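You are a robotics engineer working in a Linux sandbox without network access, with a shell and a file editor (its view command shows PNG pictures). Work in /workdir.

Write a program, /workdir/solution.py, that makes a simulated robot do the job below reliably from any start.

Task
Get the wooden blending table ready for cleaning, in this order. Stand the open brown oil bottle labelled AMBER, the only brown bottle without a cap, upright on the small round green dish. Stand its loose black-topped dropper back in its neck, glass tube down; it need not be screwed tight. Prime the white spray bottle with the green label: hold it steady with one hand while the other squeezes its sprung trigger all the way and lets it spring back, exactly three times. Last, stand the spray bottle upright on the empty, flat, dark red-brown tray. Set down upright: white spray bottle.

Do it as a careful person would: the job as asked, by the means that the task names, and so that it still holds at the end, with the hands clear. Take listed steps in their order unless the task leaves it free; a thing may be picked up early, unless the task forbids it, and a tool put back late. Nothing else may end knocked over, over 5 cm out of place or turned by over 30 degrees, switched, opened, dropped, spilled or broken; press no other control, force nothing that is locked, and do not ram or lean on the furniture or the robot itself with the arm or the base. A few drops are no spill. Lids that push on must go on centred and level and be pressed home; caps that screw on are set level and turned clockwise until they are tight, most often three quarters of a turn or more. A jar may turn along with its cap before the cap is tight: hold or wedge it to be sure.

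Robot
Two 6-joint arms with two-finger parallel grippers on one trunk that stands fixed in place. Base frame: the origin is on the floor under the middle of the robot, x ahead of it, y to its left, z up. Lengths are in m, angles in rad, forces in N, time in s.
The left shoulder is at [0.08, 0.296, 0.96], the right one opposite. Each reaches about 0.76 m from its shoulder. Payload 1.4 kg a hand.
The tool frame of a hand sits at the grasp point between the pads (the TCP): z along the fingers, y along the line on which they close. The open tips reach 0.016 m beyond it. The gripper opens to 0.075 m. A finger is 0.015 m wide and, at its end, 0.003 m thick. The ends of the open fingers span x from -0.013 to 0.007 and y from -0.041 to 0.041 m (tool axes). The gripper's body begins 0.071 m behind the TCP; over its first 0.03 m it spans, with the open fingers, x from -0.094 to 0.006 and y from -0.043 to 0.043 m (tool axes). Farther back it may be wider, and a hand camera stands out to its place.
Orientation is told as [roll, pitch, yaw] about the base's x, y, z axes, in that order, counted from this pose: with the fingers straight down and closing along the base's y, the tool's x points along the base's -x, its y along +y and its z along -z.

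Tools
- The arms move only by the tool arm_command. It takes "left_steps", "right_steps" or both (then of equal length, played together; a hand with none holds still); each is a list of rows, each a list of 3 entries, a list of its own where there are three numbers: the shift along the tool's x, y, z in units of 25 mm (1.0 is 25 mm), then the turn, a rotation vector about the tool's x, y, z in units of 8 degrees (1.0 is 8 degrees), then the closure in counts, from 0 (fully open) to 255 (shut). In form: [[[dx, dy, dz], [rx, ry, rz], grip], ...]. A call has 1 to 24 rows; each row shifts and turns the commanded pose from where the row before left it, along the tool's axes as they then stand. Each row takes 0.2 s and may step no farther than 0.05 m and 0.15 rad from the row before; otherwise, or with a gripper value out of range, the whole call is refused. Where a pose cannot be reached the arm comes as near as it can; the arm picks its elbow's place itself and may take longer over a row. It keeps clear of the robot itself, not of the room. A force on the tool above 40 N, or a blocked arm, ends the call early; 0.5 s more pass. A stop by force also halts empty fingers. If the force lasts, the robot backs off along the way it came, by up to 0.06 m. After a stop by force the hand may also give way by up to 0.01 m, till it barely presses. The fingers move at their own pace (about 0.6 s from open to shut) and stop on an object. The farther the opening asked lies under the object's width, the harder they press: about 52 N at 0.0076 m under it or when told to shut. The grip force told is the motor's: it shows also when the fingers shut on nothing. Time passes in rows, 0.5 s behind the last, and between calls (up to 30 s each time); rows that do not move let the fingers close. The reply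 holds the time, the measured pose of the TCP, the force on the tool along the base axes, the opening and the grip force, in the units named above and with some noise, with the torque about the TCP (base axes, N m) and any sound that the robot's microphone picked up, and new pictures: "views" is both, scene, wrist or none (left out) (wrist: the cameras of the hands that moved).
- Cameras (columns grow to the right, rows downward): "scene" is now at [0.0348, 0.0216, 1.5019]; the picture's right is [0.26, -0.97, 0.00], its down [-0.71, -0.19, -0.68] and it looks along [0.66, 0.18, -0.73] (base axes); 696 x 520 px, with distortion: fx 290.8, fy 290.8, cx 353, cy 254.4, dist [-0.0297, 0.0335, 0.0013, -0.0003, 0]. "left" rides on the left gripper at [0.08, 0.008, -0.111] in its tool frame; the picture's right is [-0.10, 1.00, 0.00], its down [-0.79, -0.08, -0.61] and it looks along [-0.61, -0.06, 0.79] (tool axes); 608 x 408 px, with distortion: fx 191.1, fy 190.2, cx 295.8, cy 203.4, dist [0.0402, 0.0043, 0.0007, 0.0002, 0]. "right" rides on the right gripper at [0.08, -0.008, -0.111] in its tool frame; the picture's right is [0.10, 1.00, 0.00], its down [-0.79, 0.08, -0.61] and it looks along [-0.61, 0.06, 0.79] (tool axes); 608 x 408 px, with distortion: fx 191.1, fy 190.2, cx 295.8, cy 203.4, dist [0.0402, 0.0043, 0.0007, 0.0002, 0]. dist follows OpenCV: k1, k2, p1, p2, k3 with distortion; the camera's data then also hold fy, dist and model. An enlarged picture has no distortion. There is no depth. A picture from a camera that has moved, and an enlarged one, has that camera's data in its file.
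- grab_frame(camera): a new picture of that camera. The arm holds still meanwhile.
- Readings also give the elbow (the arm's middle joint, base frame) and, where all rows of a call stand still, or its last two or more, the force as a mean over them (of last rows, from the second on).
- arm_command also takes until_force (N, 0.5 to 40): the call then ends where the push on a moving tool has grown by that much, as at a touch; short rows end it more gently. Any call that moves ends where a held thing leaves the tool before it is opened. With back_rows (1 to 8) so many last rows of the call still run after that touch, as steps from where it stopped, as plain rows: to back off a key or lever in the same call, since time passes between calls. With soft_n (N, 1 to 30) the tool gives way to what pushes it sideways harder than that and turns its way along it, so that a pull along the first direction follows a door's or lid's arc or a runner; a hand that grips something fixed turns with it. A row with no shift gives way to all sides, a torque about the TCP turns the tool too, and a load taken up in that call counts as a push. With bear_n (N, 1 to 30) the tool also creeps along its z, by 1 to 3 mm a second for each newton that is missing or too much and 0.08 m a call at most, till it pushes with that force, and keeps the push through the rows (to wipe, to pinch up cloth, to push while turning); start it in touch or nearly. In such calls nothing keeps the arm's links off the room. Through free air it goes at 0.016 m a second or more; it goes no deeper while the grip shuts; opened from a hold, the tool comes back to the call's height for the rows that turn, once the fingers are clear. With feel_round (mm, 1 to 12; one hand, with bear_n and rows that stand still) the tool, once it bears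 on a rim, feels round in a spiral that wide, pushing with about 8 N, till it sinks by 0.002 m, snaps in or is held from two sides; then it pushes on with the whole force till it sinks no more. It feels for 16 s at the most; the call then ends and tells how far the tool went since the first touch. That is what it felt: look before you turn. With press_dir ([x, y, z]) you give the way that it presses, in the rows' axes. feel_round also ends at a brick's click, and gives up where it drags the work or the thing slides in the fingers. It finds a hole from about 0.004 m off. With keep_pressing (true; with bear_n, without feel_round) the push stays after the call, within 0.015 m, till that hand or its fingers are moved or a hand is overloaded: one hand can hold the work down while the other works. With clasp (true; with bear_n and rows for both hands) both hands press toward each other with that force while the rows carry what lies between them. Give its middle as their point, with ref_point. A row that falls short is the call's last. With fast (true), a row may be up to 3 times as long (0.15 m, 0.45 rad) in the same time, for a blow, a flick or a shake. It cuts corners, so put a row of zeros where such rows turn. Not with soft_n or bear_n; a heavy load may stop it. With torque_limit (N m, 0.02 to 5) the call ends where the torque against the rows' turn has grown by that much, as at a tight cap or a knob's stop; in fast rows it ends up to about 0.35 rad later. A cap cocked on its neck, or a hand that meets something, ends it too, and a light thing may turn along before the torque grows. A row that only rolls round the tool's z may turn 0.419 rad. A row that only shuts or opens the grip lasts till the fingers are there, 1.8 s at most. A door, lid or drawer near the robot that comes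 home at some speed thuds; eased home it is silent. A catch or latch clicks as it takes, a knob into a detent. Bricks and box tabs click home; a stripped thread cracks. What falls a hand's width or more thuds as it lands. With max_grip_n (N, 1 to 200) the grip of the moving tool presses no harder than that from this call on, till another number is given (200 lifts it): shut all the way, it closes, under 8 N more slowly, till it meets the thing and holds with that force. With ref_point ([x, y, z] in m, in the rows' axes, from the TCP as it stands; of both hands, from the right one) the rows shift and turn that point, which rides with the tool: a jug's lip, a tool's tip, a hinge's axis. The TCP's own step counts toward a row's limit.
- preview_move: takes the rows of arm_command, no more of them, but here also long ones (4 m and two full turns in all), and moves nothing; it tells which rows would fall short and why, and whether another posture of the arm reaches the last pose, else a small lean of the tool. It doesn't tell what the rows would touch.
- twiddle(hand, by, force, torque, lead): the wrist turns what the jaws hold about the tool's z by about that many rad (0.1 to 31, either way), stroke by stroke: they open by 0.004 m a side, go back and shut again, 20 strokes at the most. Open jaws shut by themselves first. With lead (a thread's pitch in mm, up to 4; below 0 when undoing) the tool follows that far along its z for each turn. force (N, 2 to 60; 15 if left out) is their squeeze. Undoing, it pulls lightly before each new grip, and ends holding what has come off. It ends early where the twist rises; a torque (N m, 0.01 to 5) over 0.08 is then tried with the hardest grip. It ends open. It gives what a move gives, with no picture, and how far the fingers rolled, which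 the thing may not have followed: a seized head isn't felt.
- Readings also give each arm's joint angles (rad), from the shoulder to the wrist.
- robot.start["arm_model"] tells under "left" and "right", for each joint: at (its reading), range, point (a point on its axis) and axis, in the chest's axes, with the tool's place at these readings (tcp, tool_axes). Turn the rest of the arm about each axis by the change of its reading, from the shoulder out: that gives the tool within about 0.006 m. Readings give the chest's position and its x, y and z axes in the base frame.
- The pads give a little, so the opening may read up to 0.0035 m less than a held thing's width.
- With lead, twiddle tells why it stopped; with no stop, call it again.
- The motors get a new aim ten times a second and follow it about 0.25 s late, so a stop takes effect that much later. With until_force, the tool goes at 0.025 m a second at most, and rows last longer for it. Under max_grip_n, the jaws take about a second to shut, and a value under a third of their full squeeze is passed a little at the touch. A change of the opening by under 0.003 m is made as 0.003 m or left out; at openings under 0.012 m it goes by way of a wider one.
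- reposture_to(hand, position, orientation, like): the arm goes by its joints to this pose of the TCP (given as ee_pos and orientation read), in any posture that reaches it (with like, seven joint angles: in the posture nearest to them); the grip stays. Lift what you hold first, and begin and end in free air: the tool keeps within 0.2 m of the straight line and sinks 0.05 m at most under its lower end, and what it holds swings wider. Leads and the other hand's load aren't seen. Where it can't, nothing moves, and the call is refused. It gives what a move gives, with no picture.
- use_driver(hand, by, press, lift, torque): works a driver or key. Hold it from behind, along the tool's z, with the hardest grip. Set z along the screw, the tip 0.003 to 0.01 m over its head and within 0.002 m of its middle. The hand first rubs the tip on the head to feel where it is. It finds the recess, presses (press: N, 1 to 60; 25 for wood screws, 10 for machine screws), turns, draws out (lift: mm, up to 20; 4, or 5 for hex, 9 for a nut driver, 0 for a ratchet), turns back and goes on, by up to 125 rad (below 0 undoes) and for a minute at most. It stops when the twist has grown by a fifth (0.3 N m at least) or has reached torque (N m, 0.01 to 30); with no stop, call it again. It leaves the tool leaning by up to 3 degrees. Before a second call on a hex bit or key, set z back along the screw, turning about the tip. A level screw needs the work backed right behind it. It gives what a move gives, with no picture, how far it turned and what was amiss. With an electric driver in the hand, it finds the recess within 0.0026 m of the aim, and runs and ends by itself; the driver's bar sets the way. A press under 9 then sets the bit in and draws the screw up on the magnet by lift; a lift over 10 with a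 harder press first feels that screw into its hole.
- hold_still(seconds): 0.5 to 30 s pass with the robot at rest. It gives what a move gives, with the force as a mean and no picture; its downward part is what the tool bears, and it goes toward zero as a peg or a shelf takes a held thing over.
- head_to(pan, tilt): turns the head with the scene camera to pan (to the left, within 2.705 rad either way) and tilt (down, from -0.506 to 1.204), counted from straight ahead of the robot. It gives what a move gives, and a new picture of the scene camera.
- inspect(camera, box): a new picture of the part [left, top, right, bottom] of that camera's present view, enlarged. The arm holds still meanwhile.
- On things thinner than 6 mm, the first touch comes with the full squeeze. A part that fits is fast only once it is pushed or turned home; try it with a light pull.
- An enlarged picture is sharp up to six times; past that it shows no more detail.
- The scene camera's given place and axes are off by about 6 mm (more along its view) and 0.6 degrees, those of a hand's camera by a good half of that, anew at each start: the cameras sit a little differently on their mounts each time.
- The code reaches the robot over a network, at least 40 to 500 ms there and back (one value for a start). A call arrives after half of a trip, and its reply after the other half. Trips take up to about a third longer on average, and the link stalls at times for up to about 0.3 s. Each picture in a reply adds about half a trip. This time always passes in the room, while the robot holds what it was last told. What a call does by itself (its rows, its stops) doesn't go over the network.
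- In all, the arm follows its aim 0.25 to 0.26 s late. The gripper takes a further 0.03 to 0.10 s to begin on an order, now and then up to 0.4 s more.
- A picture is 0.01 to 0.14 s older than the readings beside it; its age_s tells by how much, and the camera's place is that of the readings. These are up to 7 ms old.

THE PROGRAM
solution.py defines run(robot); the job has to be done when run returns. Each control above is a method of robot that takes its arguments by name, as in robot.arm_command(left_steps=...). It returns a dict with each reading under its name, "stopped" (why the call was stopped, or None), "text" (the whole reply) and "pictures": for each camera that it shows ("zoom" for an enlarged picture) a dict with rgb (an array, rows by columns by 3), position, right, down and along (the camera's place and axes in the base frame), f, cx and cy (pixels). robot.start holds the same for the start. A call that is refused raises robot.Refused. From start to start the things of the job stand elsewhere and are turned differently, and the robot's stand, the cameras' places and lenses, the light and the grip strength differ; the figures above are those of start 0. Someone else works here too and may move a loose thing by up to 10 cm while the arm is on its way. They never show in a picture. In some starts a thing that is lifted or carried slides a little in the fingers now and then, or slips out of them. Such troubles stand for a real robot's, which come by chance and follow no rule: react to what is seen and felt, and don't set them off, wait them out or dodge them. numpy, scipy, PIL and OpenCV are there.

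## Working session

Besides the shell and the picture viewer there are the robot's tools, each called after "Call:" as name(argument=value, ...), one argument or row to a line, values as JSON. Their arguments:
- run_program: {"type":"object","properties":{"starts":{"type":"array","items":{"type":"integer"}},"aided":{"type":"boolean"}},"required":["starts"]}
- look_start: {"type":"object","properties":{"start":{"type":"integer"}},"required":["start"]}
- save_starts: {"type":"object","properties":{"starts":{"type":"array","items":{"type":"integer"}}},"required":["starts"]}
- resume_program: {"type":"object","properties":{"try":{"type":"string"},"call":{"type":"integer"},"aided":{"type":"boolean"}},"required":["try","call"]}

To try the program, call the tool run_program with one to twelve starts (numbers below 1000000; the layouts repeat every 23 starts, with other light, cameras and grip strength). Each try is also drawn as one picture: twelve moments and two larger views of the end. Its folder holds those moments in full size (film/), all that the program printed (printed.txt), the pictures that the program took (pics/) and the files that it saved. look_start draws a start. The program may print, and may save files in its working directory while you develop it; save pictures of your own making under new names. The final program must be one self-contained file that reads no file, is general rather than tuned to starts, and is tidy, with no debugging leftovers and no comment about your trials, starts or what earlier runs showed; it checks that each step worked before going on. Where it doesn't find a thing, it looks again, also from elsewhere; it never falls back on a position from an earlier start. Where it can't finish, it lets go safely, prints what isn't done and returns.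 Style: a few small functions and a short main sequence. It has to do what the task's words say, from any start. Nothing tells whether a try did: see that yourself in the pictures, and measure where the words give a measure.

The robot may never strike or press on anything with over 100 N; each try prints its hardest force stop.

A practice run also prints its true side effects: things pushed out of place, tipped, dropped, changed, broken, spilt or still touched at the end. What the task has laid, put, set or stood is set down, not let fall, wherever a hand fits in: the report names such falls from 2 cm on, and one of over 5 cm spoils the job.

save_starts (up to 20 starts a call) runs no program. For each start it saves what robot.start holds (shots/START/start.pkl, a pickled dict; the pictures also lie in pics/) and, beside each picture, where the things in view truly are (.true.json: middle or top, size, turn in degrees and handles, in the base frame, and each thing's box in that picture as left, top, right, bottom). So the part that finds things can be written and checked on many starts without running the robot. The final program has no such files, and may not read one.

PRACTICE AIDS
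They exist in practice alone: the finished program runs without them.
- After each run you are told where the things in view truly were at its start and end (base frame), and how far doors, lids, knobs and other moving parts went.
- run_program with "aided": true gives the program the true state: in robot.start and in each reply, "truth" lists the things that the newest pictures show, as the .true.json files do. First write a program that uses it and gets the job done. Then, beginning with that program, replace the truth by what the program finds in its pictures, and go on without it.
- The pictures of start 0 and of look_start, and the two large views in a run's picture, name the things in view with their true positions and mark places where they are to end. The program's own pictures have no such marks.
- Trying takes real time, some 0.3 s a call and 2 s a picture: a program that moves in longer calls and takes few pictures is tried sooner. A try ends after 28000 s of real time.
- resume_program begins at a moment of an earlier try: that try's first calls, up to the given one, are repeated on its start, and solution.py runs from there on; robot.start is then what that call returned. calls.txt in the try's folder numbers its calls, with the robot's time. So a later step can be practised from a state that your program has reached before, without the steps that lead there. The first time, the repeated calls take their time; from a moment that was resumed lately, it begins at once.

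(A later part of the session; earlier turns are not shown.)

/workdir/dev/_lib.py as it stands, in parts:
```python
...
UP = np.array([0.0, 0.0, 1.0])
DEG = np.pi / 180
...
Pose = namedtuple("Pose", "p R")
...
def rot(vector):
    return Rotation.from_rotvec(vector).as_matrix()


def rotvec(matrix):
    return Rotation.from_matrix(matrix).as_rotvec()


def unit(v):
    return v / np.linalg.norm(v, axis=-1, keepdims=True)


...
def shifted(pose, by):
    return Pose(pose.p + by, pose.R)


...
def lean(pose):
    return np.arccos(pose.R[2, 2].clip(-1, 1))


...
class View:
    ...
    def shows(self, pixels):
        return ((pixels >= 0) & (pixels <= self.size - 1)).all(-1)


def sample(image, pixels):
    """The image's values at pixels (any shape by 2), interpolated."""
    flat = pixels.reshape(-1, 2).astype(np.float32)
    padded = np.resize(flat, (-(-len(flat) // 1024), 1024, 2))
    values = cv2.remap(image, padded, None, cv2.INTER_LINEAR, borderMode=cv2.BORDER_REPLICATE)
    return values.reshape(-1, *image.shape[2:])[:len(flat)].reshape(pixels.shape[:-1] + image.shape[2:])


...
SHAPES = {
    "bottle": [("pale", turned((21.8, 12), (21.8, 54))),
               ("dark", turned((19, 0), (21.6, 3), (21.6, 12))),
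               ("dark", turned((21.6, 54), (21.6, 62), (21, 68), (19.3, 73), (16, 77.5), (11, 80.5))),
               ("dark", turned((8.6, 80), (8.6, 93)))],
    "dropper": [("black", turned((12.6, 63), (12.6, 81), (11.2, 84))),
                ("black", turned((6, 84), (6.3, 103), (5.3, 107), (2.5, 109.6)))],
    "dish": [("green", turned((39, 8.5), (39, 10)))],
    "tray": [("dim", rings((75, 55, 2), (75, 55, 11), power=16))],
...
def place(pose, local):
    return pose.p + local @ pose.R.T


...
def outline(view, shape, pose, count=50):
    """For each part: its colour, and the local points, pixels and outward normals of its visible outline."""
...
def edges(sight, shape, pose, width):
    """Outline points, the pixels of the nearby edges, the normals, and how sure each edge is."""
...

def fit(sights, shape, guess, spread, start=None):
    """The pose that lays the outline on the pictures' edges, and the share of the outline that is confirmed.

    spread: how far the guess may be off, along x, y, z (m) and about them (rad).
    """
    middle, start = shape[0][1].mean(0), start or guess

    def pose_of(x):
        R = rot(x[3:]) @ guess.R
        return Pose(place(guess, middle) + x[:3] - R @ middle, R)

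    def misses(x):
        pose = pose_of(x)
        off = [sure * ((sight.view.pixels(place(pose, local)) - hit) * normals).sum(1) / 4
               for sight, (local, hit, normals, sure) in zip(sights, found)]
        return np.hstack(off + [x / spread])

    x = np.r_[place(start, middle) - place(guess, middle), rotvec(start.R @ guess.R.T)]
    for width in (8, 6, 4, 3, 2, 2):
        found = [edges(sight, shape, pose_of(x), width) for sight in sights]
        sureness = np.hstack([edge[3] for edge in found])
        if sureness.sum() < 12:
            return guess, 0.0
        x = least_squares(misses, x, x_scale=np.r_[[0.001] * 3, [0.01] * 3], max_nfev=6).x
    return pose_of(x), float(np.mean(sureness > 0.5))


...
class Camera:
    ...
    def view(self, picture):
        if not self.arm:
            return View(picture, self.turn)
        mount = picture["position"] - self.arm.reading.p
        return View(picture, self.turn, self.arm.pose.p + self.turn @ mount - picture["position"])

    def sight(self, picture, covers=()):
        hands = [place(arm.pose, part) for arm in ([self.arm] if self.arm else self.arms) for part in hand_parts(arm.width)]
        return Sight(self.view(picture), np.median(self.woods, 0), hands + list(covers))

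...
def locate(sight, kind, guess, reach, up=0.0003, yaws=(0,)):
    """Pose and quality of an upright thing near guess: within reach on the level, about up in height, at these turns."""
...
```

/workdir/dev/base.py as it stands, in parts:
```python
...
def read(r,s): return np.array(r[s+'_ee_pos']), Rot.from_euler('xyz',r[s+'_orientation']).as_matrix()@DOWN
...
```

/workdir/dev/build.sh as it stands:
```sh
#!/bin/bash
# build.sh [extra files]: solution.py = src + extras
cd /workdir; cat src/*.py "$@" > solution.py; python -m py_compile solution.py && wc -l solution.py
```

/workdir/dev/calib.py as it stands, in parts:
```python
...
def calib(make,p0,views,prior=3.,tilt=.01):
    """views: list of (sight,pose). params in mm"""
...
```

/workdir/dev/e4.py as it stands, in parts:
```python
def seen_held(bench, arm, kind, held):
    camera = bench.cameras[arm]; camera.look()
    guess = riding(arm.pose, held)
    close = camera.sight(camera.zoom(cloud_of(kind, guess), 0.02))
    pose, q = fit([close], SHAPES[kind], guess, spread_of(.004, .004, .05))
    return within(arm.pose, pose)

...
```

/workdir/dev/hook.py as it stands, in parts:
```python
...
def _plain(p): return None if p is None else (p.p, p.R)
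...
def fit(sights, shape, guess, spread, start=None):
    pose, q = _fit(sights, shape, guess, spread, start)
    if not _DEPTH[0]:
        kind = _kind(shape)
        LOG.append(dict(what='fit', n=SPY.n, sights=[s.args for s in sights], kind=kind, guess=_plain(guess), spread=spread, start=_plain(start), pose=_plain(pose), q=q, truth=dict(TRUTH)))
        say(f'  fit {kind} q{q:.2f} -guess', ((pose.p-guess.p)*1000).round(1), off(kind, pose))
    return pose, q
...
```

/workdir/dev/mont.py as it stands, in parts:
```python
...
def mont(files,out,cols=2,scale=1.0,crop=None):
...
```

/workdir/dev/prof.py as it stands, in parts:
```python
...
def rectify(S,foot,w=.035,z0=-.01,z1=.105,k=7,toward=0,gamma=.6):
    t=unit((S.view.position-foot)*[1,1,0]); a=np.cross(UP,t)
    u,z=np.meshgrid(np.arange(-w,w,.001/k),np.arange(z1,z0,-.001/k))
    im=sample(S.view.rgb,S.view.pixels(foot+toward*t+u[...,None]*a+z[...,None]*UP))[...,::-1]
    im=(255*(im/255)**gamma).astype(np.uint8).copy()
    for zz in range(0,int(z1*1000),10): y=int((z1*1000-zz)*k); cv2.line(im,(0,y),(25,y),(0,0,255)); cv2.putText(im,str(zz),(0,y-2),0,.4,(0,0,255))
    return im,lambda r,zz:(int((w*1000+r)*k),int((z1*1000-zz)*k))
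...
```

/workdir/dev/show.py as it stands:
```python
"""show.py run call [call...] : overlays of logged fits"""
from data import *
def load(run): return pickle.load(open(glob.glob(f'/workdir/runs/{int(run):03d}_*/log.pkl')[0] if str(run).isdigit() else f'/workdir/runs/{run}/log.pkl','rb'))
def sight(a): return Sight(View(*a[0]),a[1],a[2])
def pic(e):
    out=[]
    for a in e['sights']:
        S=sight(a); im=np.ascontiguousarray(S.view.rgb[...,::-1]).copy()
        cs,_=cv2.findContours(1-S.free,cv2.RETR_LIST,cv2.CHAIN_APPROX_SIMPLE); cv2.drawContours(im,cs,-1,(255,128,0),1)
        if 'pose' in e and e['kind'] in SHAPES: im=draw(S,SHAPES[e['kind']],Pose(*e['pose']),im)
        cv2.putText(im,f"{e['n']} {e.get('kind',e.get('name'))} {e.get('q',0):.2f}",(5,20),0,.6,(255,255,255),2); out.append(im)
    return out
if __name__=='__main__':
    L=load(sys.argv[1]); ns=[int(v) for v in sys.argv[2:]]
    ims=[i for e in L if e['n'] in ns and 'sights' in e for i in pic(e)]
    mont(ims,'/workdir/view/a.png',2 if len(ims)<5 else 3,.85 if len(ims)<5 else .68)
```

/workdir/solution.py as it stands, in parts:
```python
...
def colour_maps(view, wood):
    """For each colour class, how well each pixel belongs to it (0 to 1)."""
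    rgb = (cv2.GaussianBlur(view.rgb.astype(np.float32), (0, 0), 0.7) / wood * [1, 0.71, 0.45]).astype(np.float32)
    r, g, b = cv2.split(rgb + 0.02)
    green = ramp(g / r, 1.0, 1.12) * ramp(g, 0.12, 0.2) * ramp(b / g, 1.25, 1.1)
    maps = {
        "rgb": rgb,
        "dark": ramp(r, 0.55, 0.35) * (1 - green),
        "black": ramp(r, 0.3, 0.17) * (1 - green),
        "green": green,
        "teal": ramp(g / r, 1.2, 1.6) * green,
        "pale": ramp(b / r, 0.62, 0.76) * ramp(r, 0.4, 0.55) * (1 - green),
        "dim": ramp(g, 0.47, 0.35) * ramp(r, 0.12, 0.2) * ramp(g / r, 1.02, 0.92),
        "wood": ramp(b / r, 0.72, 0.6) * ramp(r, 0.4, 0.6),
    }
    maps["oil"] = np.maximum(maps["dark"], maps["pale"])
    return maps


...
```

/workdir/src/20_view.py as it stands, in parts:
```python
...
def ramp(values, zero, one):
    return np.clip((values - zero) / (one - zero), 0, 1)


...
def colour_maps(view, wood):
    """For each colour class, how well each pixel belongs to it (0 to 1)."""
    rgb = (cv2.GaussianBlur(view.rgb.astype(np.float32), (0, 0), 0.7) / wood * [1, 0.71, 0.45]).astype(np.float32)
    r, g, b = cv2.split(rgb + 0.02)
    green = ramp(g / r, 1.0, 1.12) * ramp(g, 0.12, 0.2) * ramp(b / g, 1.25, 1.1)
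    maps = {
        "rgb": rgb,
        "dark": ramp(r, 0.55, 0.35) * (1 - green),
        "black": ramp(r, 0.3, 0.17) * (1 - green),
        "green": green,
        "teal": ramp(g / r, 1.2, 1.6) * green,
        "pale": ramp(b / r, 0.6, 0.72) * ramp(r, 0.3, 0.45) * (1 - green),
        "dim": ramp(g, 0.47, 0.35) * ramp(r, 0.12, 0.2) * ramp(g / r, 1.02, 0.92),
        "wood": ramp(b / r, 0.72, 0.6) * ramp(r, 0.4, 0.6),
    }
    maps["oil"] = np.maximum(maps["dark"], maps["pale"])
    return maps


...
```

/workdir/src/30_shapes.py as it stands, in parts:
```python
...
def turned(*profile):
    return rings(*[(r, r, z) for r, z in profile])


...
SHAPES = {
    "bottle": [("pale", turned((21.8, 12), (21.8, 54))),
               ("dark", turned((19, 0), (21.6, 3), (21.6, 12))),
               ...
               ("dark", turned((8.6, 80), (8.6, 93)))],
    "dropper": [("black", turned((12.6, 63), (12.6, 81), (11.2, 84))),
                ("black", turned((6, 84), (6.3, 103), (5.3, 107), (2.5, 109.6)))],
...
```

View /workdir/view/a.png

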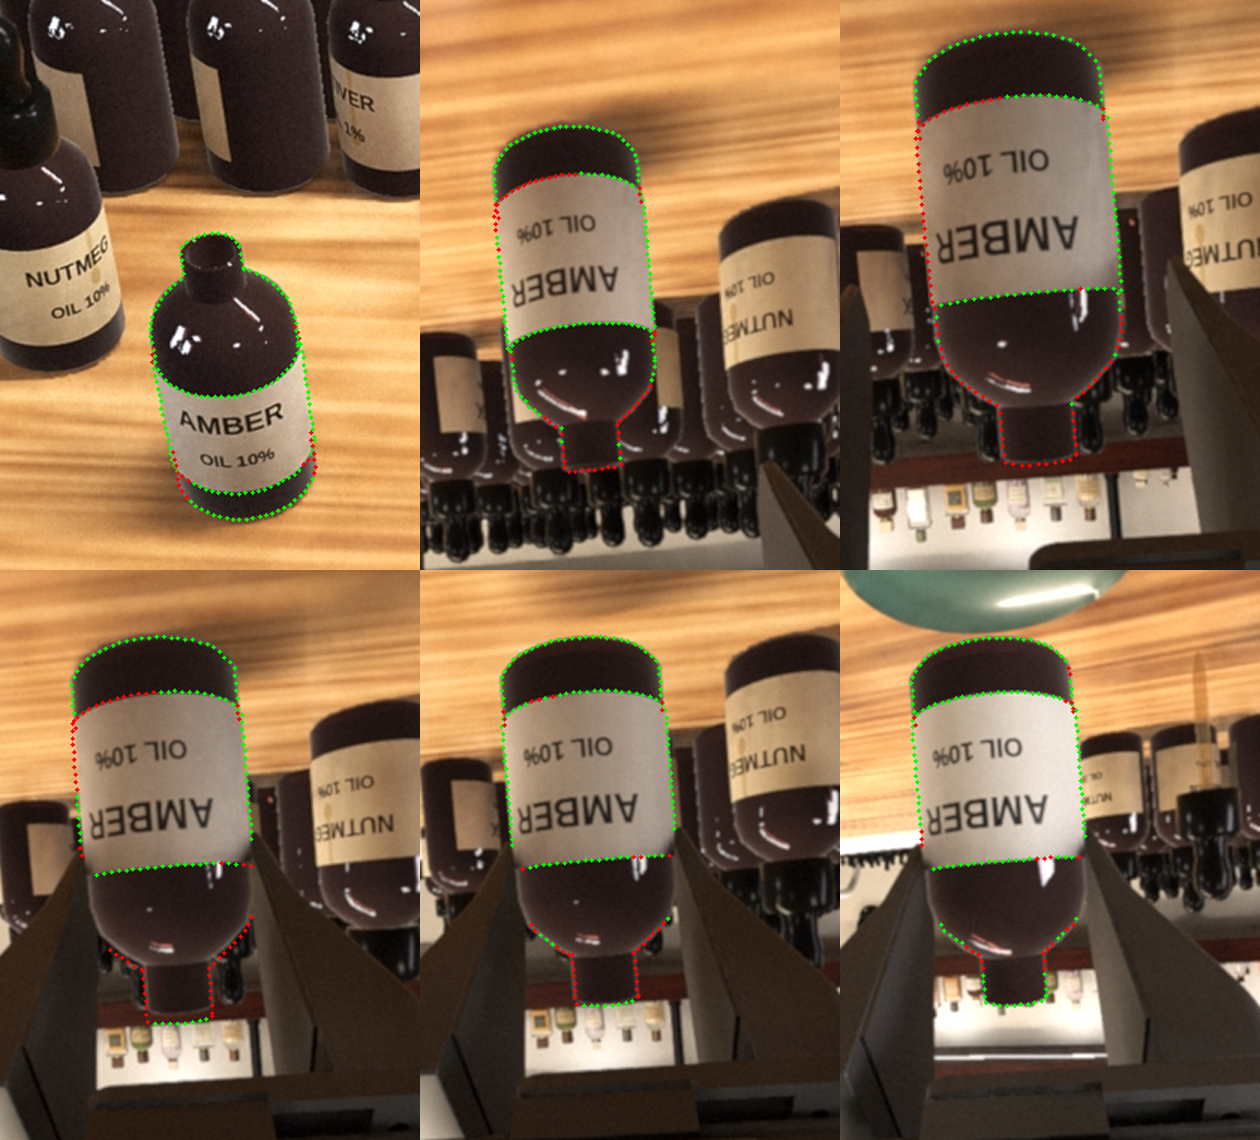

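```bash
cd /workdir && python - <<'EOF'
p='src/30_shapes.py'; s=open(p).read()
i=s.index('    "bottle": [('); j=s.index('    "dropper": [(')
s=s[:i]+'''    "bottle": [("label", turned((22.9, 14.1), (22.9, 54.4))),
               ("dark", turned((20.2, 0), (22.1, 2.5), (22.1, 14.1))),
               ("dark", turned((22.1, 54.4), (22.1, 62), (21.4, 67), (18.4, 72), (13.5, 76), (9.5, 78.5))),
               ("dark", turned((8.9, 78), (8.9, 93)))],
'''+s[j:]
open(p,'w').write(s)
p='src/20_view.py'; s=open(p).read()
s=s.replace('''        "pale": ramp(b / r, 0.6, 0.72) * ramp(r, 0.3, 0.45) * (1 - green),
''','''        "pale": ramp(b / r, 0.62, 0.76) * ramp(r, 0.4, 0.55) * (1 - green),
        "label": ramp(b / r, 0.53, 0.64) * ramp(r, 0.28, 0.4) * (1 - green),
''')
open(p,'w').write(s)
EOF
sed -i 's/spread_of(.004, .004, .05)/spread_of(.004, .004, .02)/' dev/e4.py; dev/build.sh dev/e4.py dev/hook.py
```

```text
951 solution.py
```

Call:
run_program(
  starts=[11],
  aided=true,
)

```text
start 11: the program ran to its end; ended at 96 s after 106 calls; force stops 0; side effects: oil amber/cap on the floor; picture: runs/009_start11/film.png
truly, at the start (base frame, m): dropper bottle middle [0.644, 0.179, 0.977], turned -80.0 degrees; card dish middle [0.455, 0.234, 0.935], turned -131.0 degrees; dropper cap middle [0.57, 0.3, 0.985], turned -90.0 degrees; trigger bottle of glass cleaner middle [0.562, 0.023, 1.065], turned 103.0 degrees; spray bottle trigger middle [0.57, -0.013, 1.155], turned to -0.0 degrees (shut 0.0, open 20.0); card tray middle [0.473, -0.235, 0.936], turned 3.0 degrees; dropper bottle middle [0.712, 0.257, 0.977], turned -43.0 degrees; dropper bottle middle [0.718, 0.306, 0.977], turned -133.0 degrees; dropper bottle middle [0.718, 0.359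, 0.977], turned 72.0 degrees; dropper bottle middle [0.677, 0.501, 0.977], turned -126.0 degrees; dropper cap middle [0.712, 0.257, 1.004], turned -43.0 degrees; dropper cap middle [0.718, 0.306, 1.004], turned -133.0 degrees; dropper cap middle [0.718, 0.359, 1.004], turned 72.0 degrees; dropper cap middle [0.677, 0.501, 1.004], turned -126.0 degrees
truly, at the end (base frame, m): dropper bottle middle [0.461, 0.232, 0.981], turned -89.0 degrees; card dish middle [0.455, 0.234, 0.935], turned -131.0 degrees; dropper cap middle [0.191, 0.362, 0.013], turned -86.0 degrees; trigger bottle of glass cleaner middle [0.562, 0.023, 1.065], turned 103.0 degrees; spray bottle trigger middle [0.57, -0.013, 1.155], turned to -0.0 degrees (shut 0.0, open 20.0); card tray middle [0.473, -0.235, 0.936], turned 3.0 degrees; dropper cap middle [0.712, 0.257, 1.004], turned -43.0 degrees; dropper cap middle [0.718, 0.306, 1.004], turned -133.0 degrees; dropper cap middle [0.718, 0.359, 1.004], turned 72.0 degrees; dropper bottle middle [0.712, 0.257, 0.977], turned -43.0 degrees; dropper bottle middle [0.718, 0.306, 0.977], turned -133.0 degrees; dropper bottle middle [0.718, 0.359, 0.977], turned 72.0 degrees; dropper cap middle [0.677, 0.501, 1.004], turned -126.0 degrees; dropper cap middle [0.773, 0.398, 1.004], turned 142.0 degrees; dropper bottle middle [0.677, 0.501, 0.977], turned -126.0 degrees; dropper cap middle [0.681, 0.555, 1.004], turned 167.0 degrees
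truly, parts that move: spray bottle trigger turns from 0 (shut) to 20 (open) degrees: -0 at the start, -0 to -0 on the way, -0 at the end
 -0.1, 2.6]
#51 t47   cmd -18 [  0.4  -0.4 -12. ] [-1.4, 1.5, 1.6]
#52 t48   cmd -21 [  2.7  -0.4 -12.1] [3.6, -0.4, 3.4]
#53 t49   cmd -24 [  4.   -0.1 -12.4] [2.2, -0.8, 3.1]
#58 t56   locate bottle q0.68 -guess [ 9.7 -1.4  0. ] -true [-1.5  0.4 -1.4] lean 0.0/0
#59 t56   locate dropper q0.79 -guess [ 2.4 -0.2  0. ] -true [-3.6 -0.8  0.1] lean 0.0/0
#59 t56 RESUME HERE
#59 t56 left Grasp(height=0.078, short=0, pitch=0.6981317007977318, heading=np.float64(0.0), opening=0.075, width=0.025, force=20, back=0.05, up=0.08, cost=0.1)
#63 t61   locate dropper q0.65 -guess [-6.6  1.7 -1.5] -true [-10.2   0.9  -1.4] lean 0.0/0
#63 t61 turn [ 0.338 -1.92   1.118] shift [-17.429   1.495   7.243]
#71 t68   locate dropper q0.59 -guess [-0.2 -0.2  0.6] -true [-3.8 -1.1  0.7] lean 0.0/0
#71 t68 turn [ 0.676 -2.238  1.447] shift [-17.205   1.74    6.642]
#75 t72 off [-0.038  0.222  0.881] [-0.234 -0.159  0.142]
#76 t76 width 0.0269 15.6 moved [-0.316  0.545  0.77 ]
#78 t76   fit dropper q0.41 -guess [ 1.3  0.3 -0.5] -true [-1.9 -0.3 -0.2] lean 0.2/0
#82 t80   fit dropper q0.47 -guess [-1.8  2.2 -0.1] -true [-1.9  1.5  0.8] lean 0.6/0
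#85 t83   locate bottle q0.68 -guess [ 0.9 -0.4  2.8] -true [-0.7 -0.1  1.4] lean 0.0/0
#87 t83   fit dropper q0.49 -guess [-2.7 -0.3  0.4] -true [-7.1  1.7 -4. ] lean 2.1/1
#88 t85 hover off [-0.391  1.262  0.645]
#90 t85   locate bottle q0.59 -guess [ 0.2 -0.7  0.4] -true [-1.4 -0.3 -1.1] lean 0.0/0
#92 t85   fit dropper q0.55 -guess [-1.1 -0.1 -0.2] -true [-6.7  1.8 -2.8] lean 0.5/1
#93 t87 hover off [-0.359  0.524 -0.808]
#95 t87 true rel [  4.  -1. 108.]
#96 t88   cmd -4 [ 0.4 -0.1 -3.7] [6.3, 0.7, 5.3]
#97 t89   cmd -8 [ 0.5 -0.3 -7.1] [3.8, -0.3, 2.8]
#98 t90   cmd -12 [ 0.9 -0.4 -7.2] [3.8, 0.8, 2.9]
#99 t90   cmd -16 [ 2.8 -0.8 -7. ] [2.9, 0.5, 4.6]
#100 t91   cmd -20 [ 4.7 -0.7 -6.6] [5.0, -1.1, 5.7]
#102 t91 true {'name': 'dropper cap', 'centre': [0.471, 0.23, 1.083], 'size': [0.028, 0.028, 0.11], 'yaw': -101.0, 'tilt': 4, 'foot_top_z': [1.027, 1.139]} {'name': 'dropper bottle', 'centre': [0.465, 0.231, 0.982], 'size': [0.046, 0.046, 0.093], 'yaw': -89.0, 'tilt': 5, 'foot_top_z': [0.933, 1.031]}
  #104 TEXT ['heard: thud, thud'] None
#106 t95 true {'name': 'dropper cap', 'centre': [0.712, 0.257, 1.004], 'size': [0.028, 0.028, 0.11], 'yaw': -43.0, 'tilt': 0, 'foot_top_z': [0.949, 1.059]} {'name': 'dropper bottle', 'centre': [0.461, 0.232, 0.981], 'size': [0.046, 0.046, 0.093], 'yaw': -89.0, 'tilt': 0, 'foot_top_z': [0.934, 1.027]}
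```

```bash
cd /workdir && sed -n 8,30p runs/009_start11/printed.txt; python dev/show.py 9 63 71 78 85 87 90 92 95 102
```

```text
#12 t16   locate bottle q0.74 -guess [21.8 -3.5 -4.8] -true [17.  -3.1 -5.3] lean 0.0/0
#12 t16 turn [ 0.731 -1.942  0.89 ] shift [-21.809   3.522   4.797]
#18 t22   locate bottle q0.75 -guess [ 1.2  2.8 -0.1] -true [-3.6  3.3 -0.5] lean 0.0/0
#18 t22 turn [ 0.746 -1.81   0.748] shift [-23.045   0.69    4.866]
#22 t26 off [ 0.499 -0.296 -1.634] [0.063 0.076 0.023]
#23 t29 width 0.043 16.2 moved [ 0.594 -0.696 -0.931]
#25 t29   fit bottle q0.89 -guess [-0.2  0.3  0.1] -true [-4.4  0.6 -0.1] lean 0.5/0
#28 t30   fit bottle q0.91 -guess [-0.3 -1.3 -0.2] -true [-4.5 -0.2 -0.2] lean 1.4/1
#31 t35   locate dish q0.57 -guess [ 0.7 -2.  -1.4] -true [-4.5 -2.2 -1.3] lean 0.0/0
#33 t35   fit bottle q0.87 -guess [0.  1.4 0.8] -true [-6.4  0.2  0.5] lean 0.5/1
#38 t40 hover off [ 0.583 -1.824 -0.534]
#40 t40   locate dish q0.44 -guess [ 0.3 -0.6  0.5] -true [-4.9 -0.8  0.5] lean 0.0/0
#42 t40   fit bottle q0.83 -guess [0.6 0.1 0.3] -true [-5.5  1.3  2. ] lean 0.5/0
#43 t42 hover off [0.977 0.482 0.411]
#45 t42 true rel [ 1. -1. 58.]
#46 t43   cmd -3 [1.1 0.8 0.6] [-3.4, 0.2, -0.9]
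#47 t44   cmd -6 [1.4 0.5 0.4] [1.5, -0.8, 3.8]
#48 t45   cmd -9 [ 0.8 -0.3 -3.3] [-1.0, 0.7, -0.4]
#49 t46   cmd -12 [ 0.9  0.7 -5.8] [2.6, -0.7, 2.3]
#50 t46   cmd -15 [ 0.8  0.6 -8.5] [1.9, -0.1, 2.6]
#51 t47   cmd -18 [  0.4  -0.4 -12. ] [-1.4, 1.5, 1.6]
#52 t48   cmd -21 [  2.7  -0.4 -12.1] [3.6, -0.4, 3.4]
#53 t49   cmd -24 [  4.   -0.1 -12.4] [2.2, -0.8, 3.1]
```

View /workdir/view/a.png

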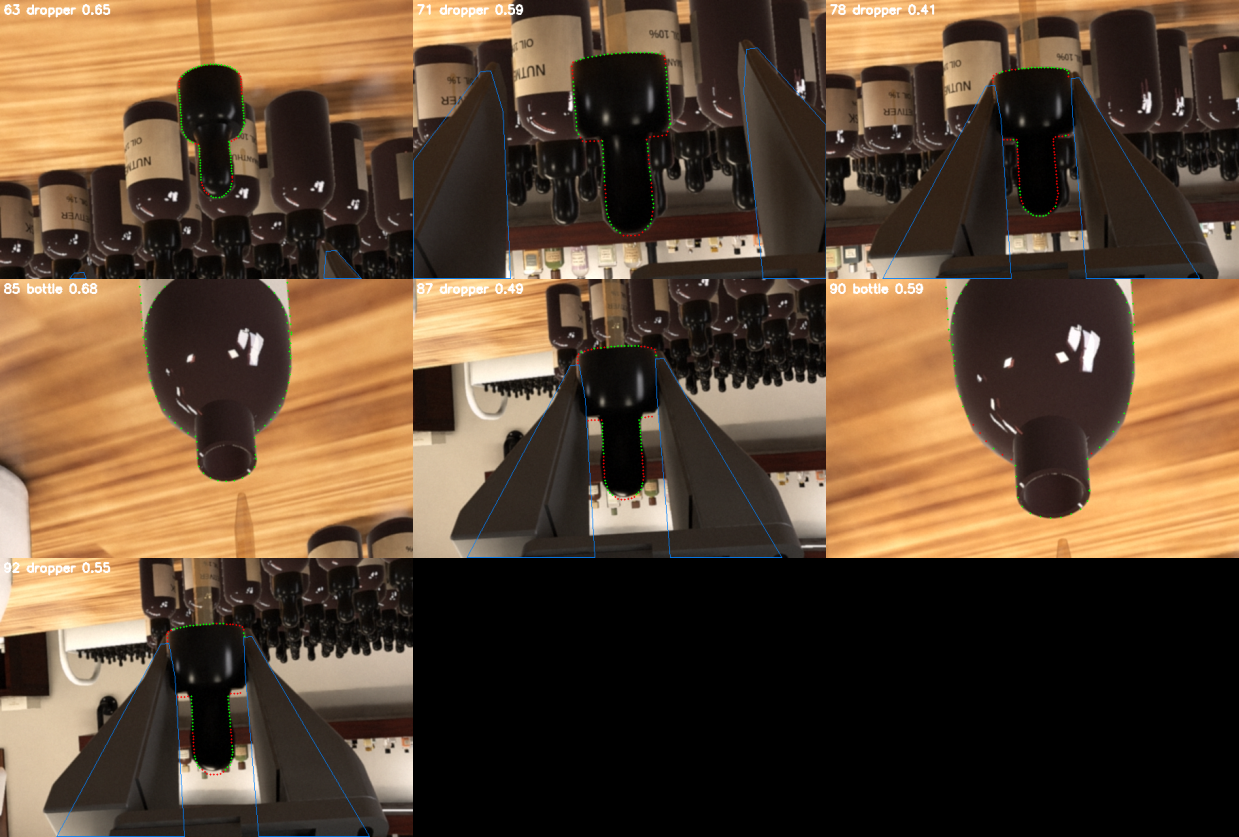

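```bash
cd /workdir && python dev/show.py 9 44 94 101 105
```

```text
(no output)
```

View /workdir/view/a.png

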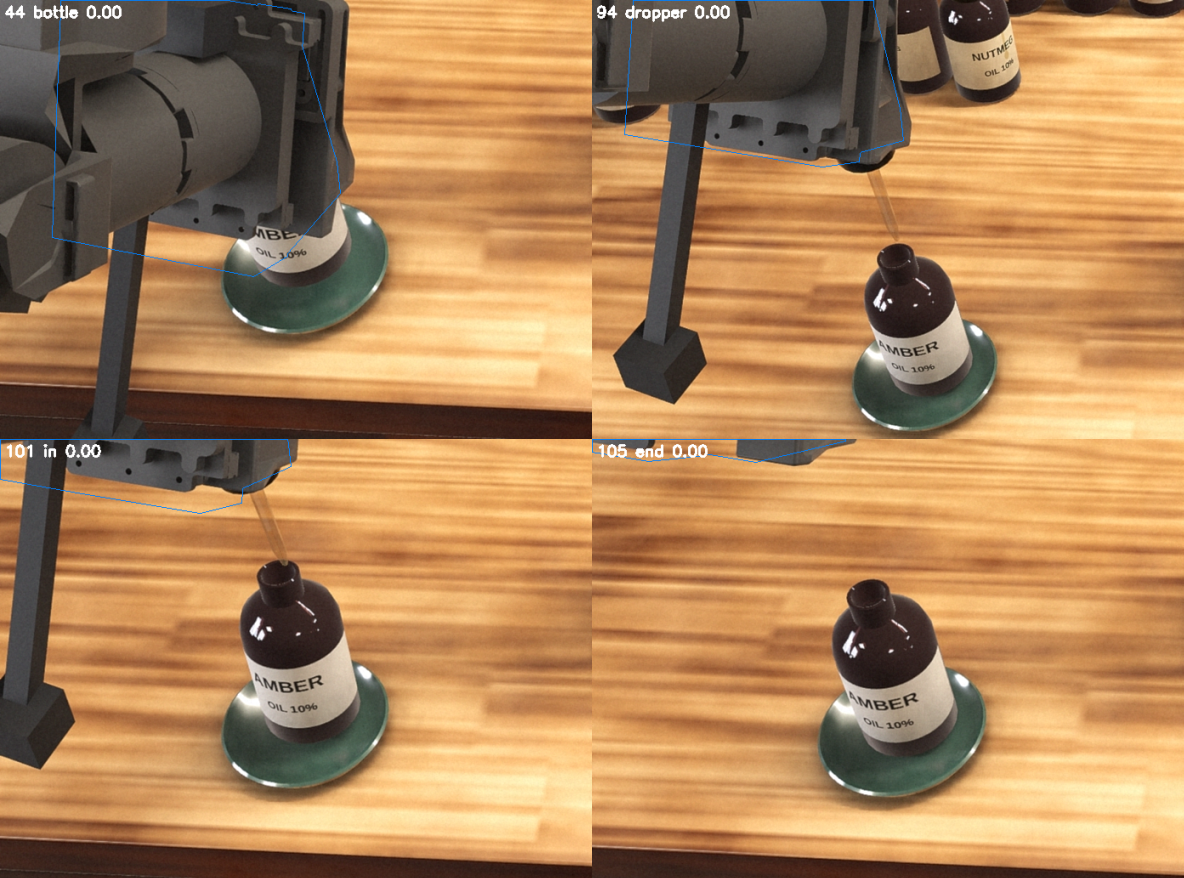

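```bash
cd /workdir
cat > dev/c2.py <<'EOF'
from calib import *
from prof import rectify
def dropper(p):
    R,zl,zh,R2,rb,rb2,zb,r3=p
    return [("black", turned((R, zl), (R, zh-2.5), (R2, zh))),("black", turned((rb, zh), (rb, 95))),
            ("black", turned((rb, 94),(rb2, zb), (r3, 107.5), (2.5, 109.8)))]
L=load(9); V=[]; p0=[13.2,63,84,11.8,6,6.6,102,5]; SHAPES['dropper']=dropper(p0)
for e in L:
    if e['n'] in (5,59,63,71) and 'kind' in e:
        S=sight(e['sights'][0]); V.append((S,locate(S,'dropper',Pose(*e['guess']),.03,up=.015 if e['n']>60 else .0003)[0]))
p,poses=calib(dropper,p0,V,tilt=.005); print(p); ims=[]
for P,v in zip(poses,V):
    print(P.p,(P.p-v[1].p)*1000,lean(P)/DEG); S=v[0]
    im,f=rectify(S,P.p,w=.022,z1=.12,z0=-.008)
    for c,loc,px,n in outline(S.view,dropper(p),P):
        X=place(P,loc); t=unit((S.view.position-P.p)*[1,1,0]); a=np.cross(UP,t); d=X-S.view.position
        for x in S.view.position+d*(((P.p-S.view.position)@t)/(d@t))[:,None]-P.p: cv2.circle(im,f(x@a*1000,x[2]*1000),1,(0,255,0),-1)
    ims.append(im)
mont(ims,'/workdir/view/a.png',4,1)
EOF
python dev/c2.py
```

```text
[ 12.896  63.356  83.328  11.399   6.552   7.341 101.778   6.058]
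[0.553 0.293 0.94 ] [-11.309  -6.298  10.416] 0.03535674818461729
[0.555 0.293 0.941] [-12.044  -6.734  11.096] 0.029619825166323575
[0.561 0.301 0.928] [-6.038 -0.001  3.327] 0.011046753338229376
[0.568 0.299 0.93 ] [-0.53   0.352 -0.317] 0.16584394066185423
```

View /workdir/view/a.png

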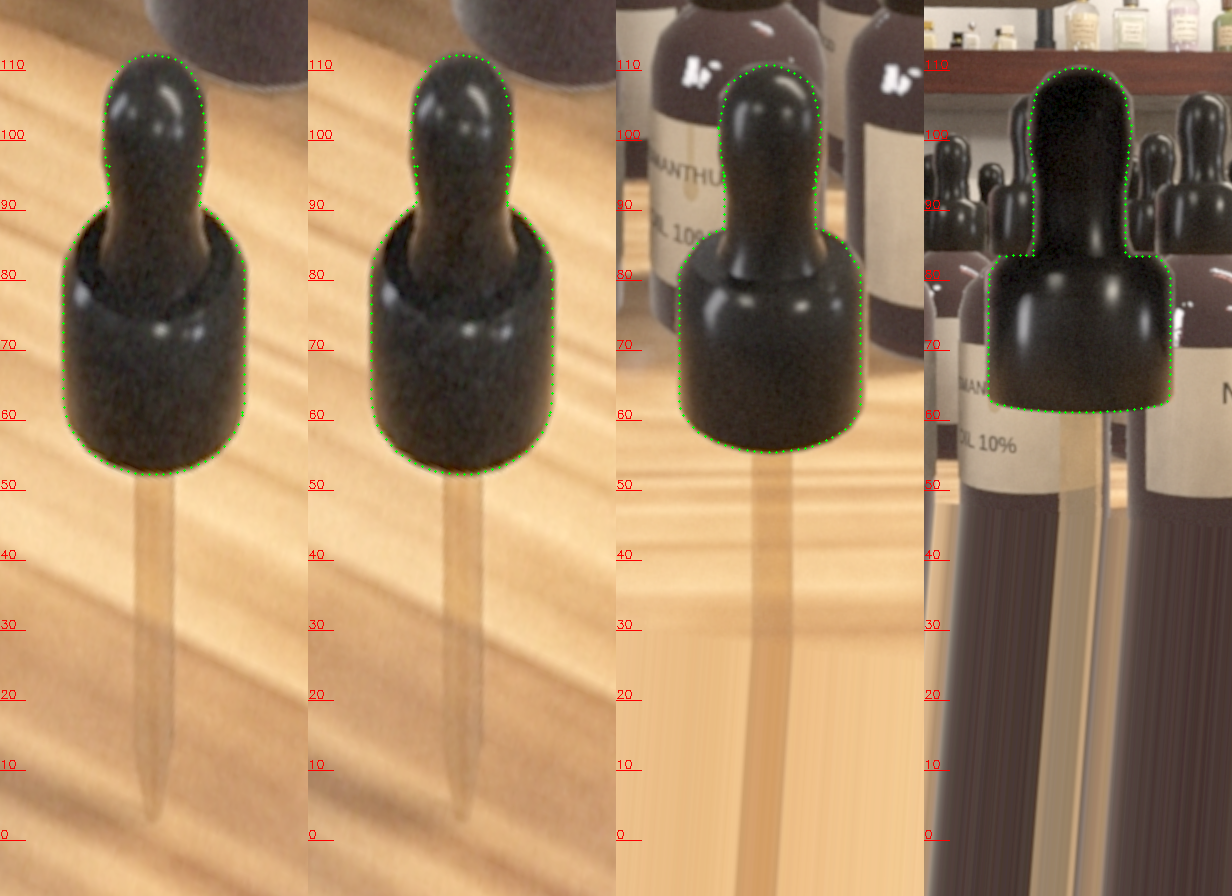

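```bash
cd /workdir && python - <<'EOF'
p='src/30_shapes.py'; s=open(p).read()
i=s.index('    "dropper": [('); j=s.index('    "dish": [(')
s=s[:i]+'''    "dropper": [("black", turned((13.15, 62.4), (13.15, 80.3), (11.6, 82.8))),
                ("black", turned((6.7, 82.8), (6.7, 95))),
                ("black", turned((6.7, 94), (7.5, 101.6), (6.2, 107.4), (2.5, 109.8)))],
'''+s[j:]
open(p,'w').write(s)
p='src/40_fit.py'; s=open(p).read()
i=s.index("def fit(")
s=s[:i]+'''def tube_line(sight, pose, reach):
    """Like edges, for the middle of the dropper's faint glass tube: a ridge 6 mm wide that runs its whole length."""
    view, cell, half = sight.view, 0.00025, 11
    local = np.outer(np.linspace(0.011, 0.059, 49), UP)
    pixels = view.pixels(place(pose, local))
    normal = unit(pixels[-1] - pixels[0])[::-1] * [1, -1]
    across = normal * (cell * view.focal[0] / ((place(pose, local) - view.position) @ view.axes[2]))[:, None]
    shifts, slants = np.arange(-int(reach / cell), int(reach / cell) + 1), np.arange(-20, 21)
    wide = shifts[-1] + slants[-1] + half + 2
    line = pixels[:, None] + np.arange(-wide, wide + 1)[:, None] * across[:, None]
    strip = cv2.GaussianBlur(np.log(sample(sight.maps["rgb"], line) + 0.05), (0, 0), 1.2)
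    steps = (strip[:, 4:] - strip[:, :-4]) * (view.shows(line) * sample(sight.free, line))[:, 2:-2, None]
    ridge = -(steps[:, :-2 * half] * steps[:, 2 * half:]).sum(2)
    ridge = (np.sign(ridge) * np.sqrt(np.abs(ridge)) / 0.06).clip(-1, 1)
    ways = shifts[:, None, None] + slants[:, None] * np.linspace(-1, 1, len(local))
    scores = ridge[np.arange(len(local)), np.rint(ways).astype(int) + wide - half - 2].mean(2)
    way = ways[np.unravel_index(scores.argmax(), scores.shape)]
    sure = ramp(scores.max(), 0.15, 0.3) * (view.shows(pixels) * sample(sight.free, pixels))
    return local, pixels + way[:, None] * across, np.tile(normal, (len(local), 1)), sure


def fit(sights, shape, guess, spread, start=None, lines=()):
    """The pose that lays the outline on the pictures' edges, and the share of the outline that is confirmed.

    spread: how far the guess may be off, along x, y, z (m) and about them (rad). lines: more edges, with their sights.
    """
    middle, start = shape[0][1].mean(0), start or guess

    def pose_of(x):
        R = rot(x[3:]) @ guess.R
        return Pose(place(guess, middle) + x[:3] - R @ middle, R)

    def misses(x):
        pose = pose_of(x)
        off = [sure * ((sight.view.pixels(place(pose, local)) - hit) * normals).sum(1) / 4
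               for sight, (local, hit, normals, sure) in found + list(lines)]
        return np.hstack(off + [x / spread])

    x = np.r_[place(start, middle) - place(guess, middle), rotvec(start.R @ guess.R.T)]
    for width in (8, 6, 4, 3, 2, 2):
        found = [(sight, edges(sight, shape, pose_of(x), width)) for sight in sights]
        sureness = np.hstack([edge[3] for _, edge in found])
        if sureness.sum() < 12:
            return guess, 0.0
        x = least_squares(misses, x, x_scale=np.r_[[0.001] * 3, [0.01] * 3], max_nfev=6).x
    return pose_of(x), float(np.mean(sureness > 0.5))
'''
open(p,'w').write(s)
p='dev/hook.py'; s=open(p).read()
s=s.replace("def fit(sights, shape, guess, spread, start=None):\n    pose, q = _fit(sights, shape, guess, spread, start)","def fit(sights, shape, guess, spread, start=None, lines=()):\n    pose, q = _fit(sights, shape, guess, spread, start, lines)")
s=s.replace("start=_plain(start), pose","start=_plain(start), lines=[(s.args, l) for s, l in lines], pose")
open(p,'w').write(s)
EOF
cat > dev/t5.py <<'EOF'
from show import *
import _lib,inspect as I
src=I.getsource(tube_line).replace("    way = ways[","    DBG.update(strip=strip,ridge=ridge,scores=scores,ways=ways)\n    way = ways[")
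DBG={}; exec(src)
def dbg(S,g,reach=.008):
    local,hit,n,sure=tube_line(S,g,reach); sc=DBG['scores']; k=np.unravel_index(sc.argmax(),sc.shape)
    far=sc[np.abs(np.arange(len(sc))-k[0])>8]
    im=np.ascontiguousarray(S.view.rgb[...,::-1]).copy()
    for h in hit[::4]: cv2.circle(im,tuple(np.rint(h).astype(int)),1,(255,0,0),-1)
    c=hit.mean(0).astype(int).clip([110,130],S.view.size-[110,130]); im=im[c[1]-130:c[1]+130,c[0]-110:c[0]+110]
    r=cv2.cvtColor(cv2.resize((127+127*DBG['ridge'][::-1]).astype(np.uint8),(220,130)),cv2.COLOR_GRAY2BGR)
    return np.vstack([im,r]),f"score {sc.max():.2f} next {far.max():.2f} ends {DBG['ways'][k][[0,-1]]/4} rows {(sure>0).sum()}"
if __name__=='__main__':
  L=load(9); ims=[]; E={e['n']:e for e in L if 'sights' in e}
  for n,m in ((5,5),(94,92),(101,92),(85,87),(63,63),(82,82)):
    S=sight(E[n]['sights'][0]); g=Pose(*E[m]['pose'])
    if n==101: g=shifted(g,-.007*UP)
    im,t=dbg(S,g,.012); ims.append(im); print(n,t)
  mont(ims,'/workdir/view/a.png',6,1)
EOF
python dev/t5.py
```

```text
5 score 1.00 next 0.38 ends [0. 1.] rows 49
94 score 0.76 next 0.49 ends [-5. -1.] rows 49
101 score 0.80 next 0.43 ends [-10.  -8.] rows 43
85 score 0.35 next 0.32 ends [-0.75  2.25] rows 18
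63 score 0.65 next 0.38 ends [-1.75  0.25] rows 32
82 score 0.43 next 0.41 ends [-2.25 -0.25] rows 21
```

View /workdir/view/a.png

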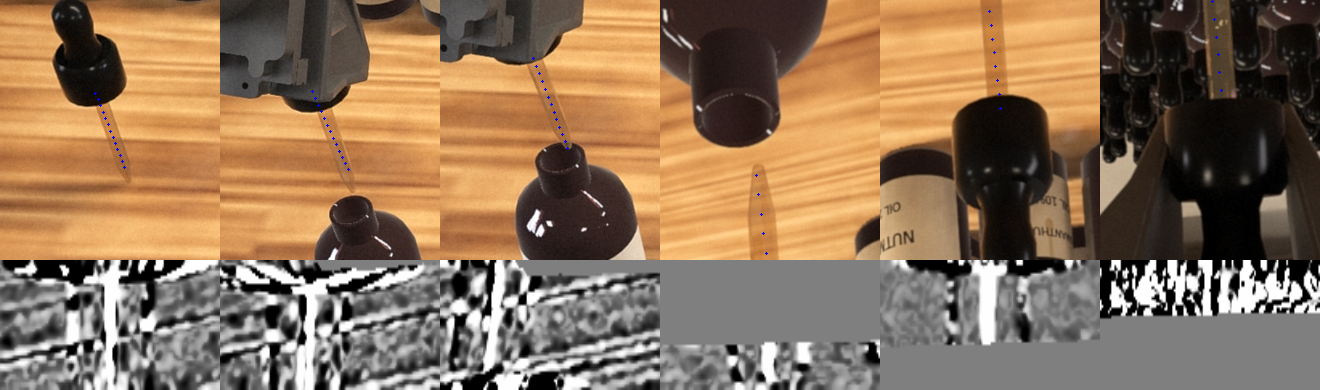

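```bash
cd /workdir && python - <<'EOF'
p='src/40_fit.py'; s=open(p).read()
s=s.replace("local = np.outer(np.linspace(0.011, 0.059, 49), UP)","local = np.outer(np.linspace(0.009, 0.044, 36), UP)")
s=s.replace("np.arange(-20, 21)","np.arange(-12, 13)")
s=s.replace("(0, 0), 1.2)","(0, 0), 1.2, sigmaY=2)")
s=s.replace("ridge = (np.sign(ridge) * np.sqrt(np.abs(ridge)) / 0.06).clip(-1, 1)","ridge = np.sign(ridge) * np.tanh(np.sqrt(np.abs(ridge)) / 0.15)")
s=s.replace("wide - half - 2].mean(2)\n","wide - half - 2].mean(2) - 0.001 * slants ** 2\n")
open(p,'w').write(s)
EOF
python dev/t5.py
```

```text
5 score 0.80 next 0.12 ends [0. 0.] rows 36
94 score 0.80 next 0.21 ends [-3.25 -3.25] rows 36
101 score 0.51 next 0.34 ends [-9.75 -8.75] rows 36
85 score 0.41 next 0.08 ends [-0.25 -0.25] rows 20
63 score 0.46 next 0.16 ends [-0.25 -0.25] rows 17
82 score 0.17 next 0.16 ends [-0.25 -0.25] rows 6
```

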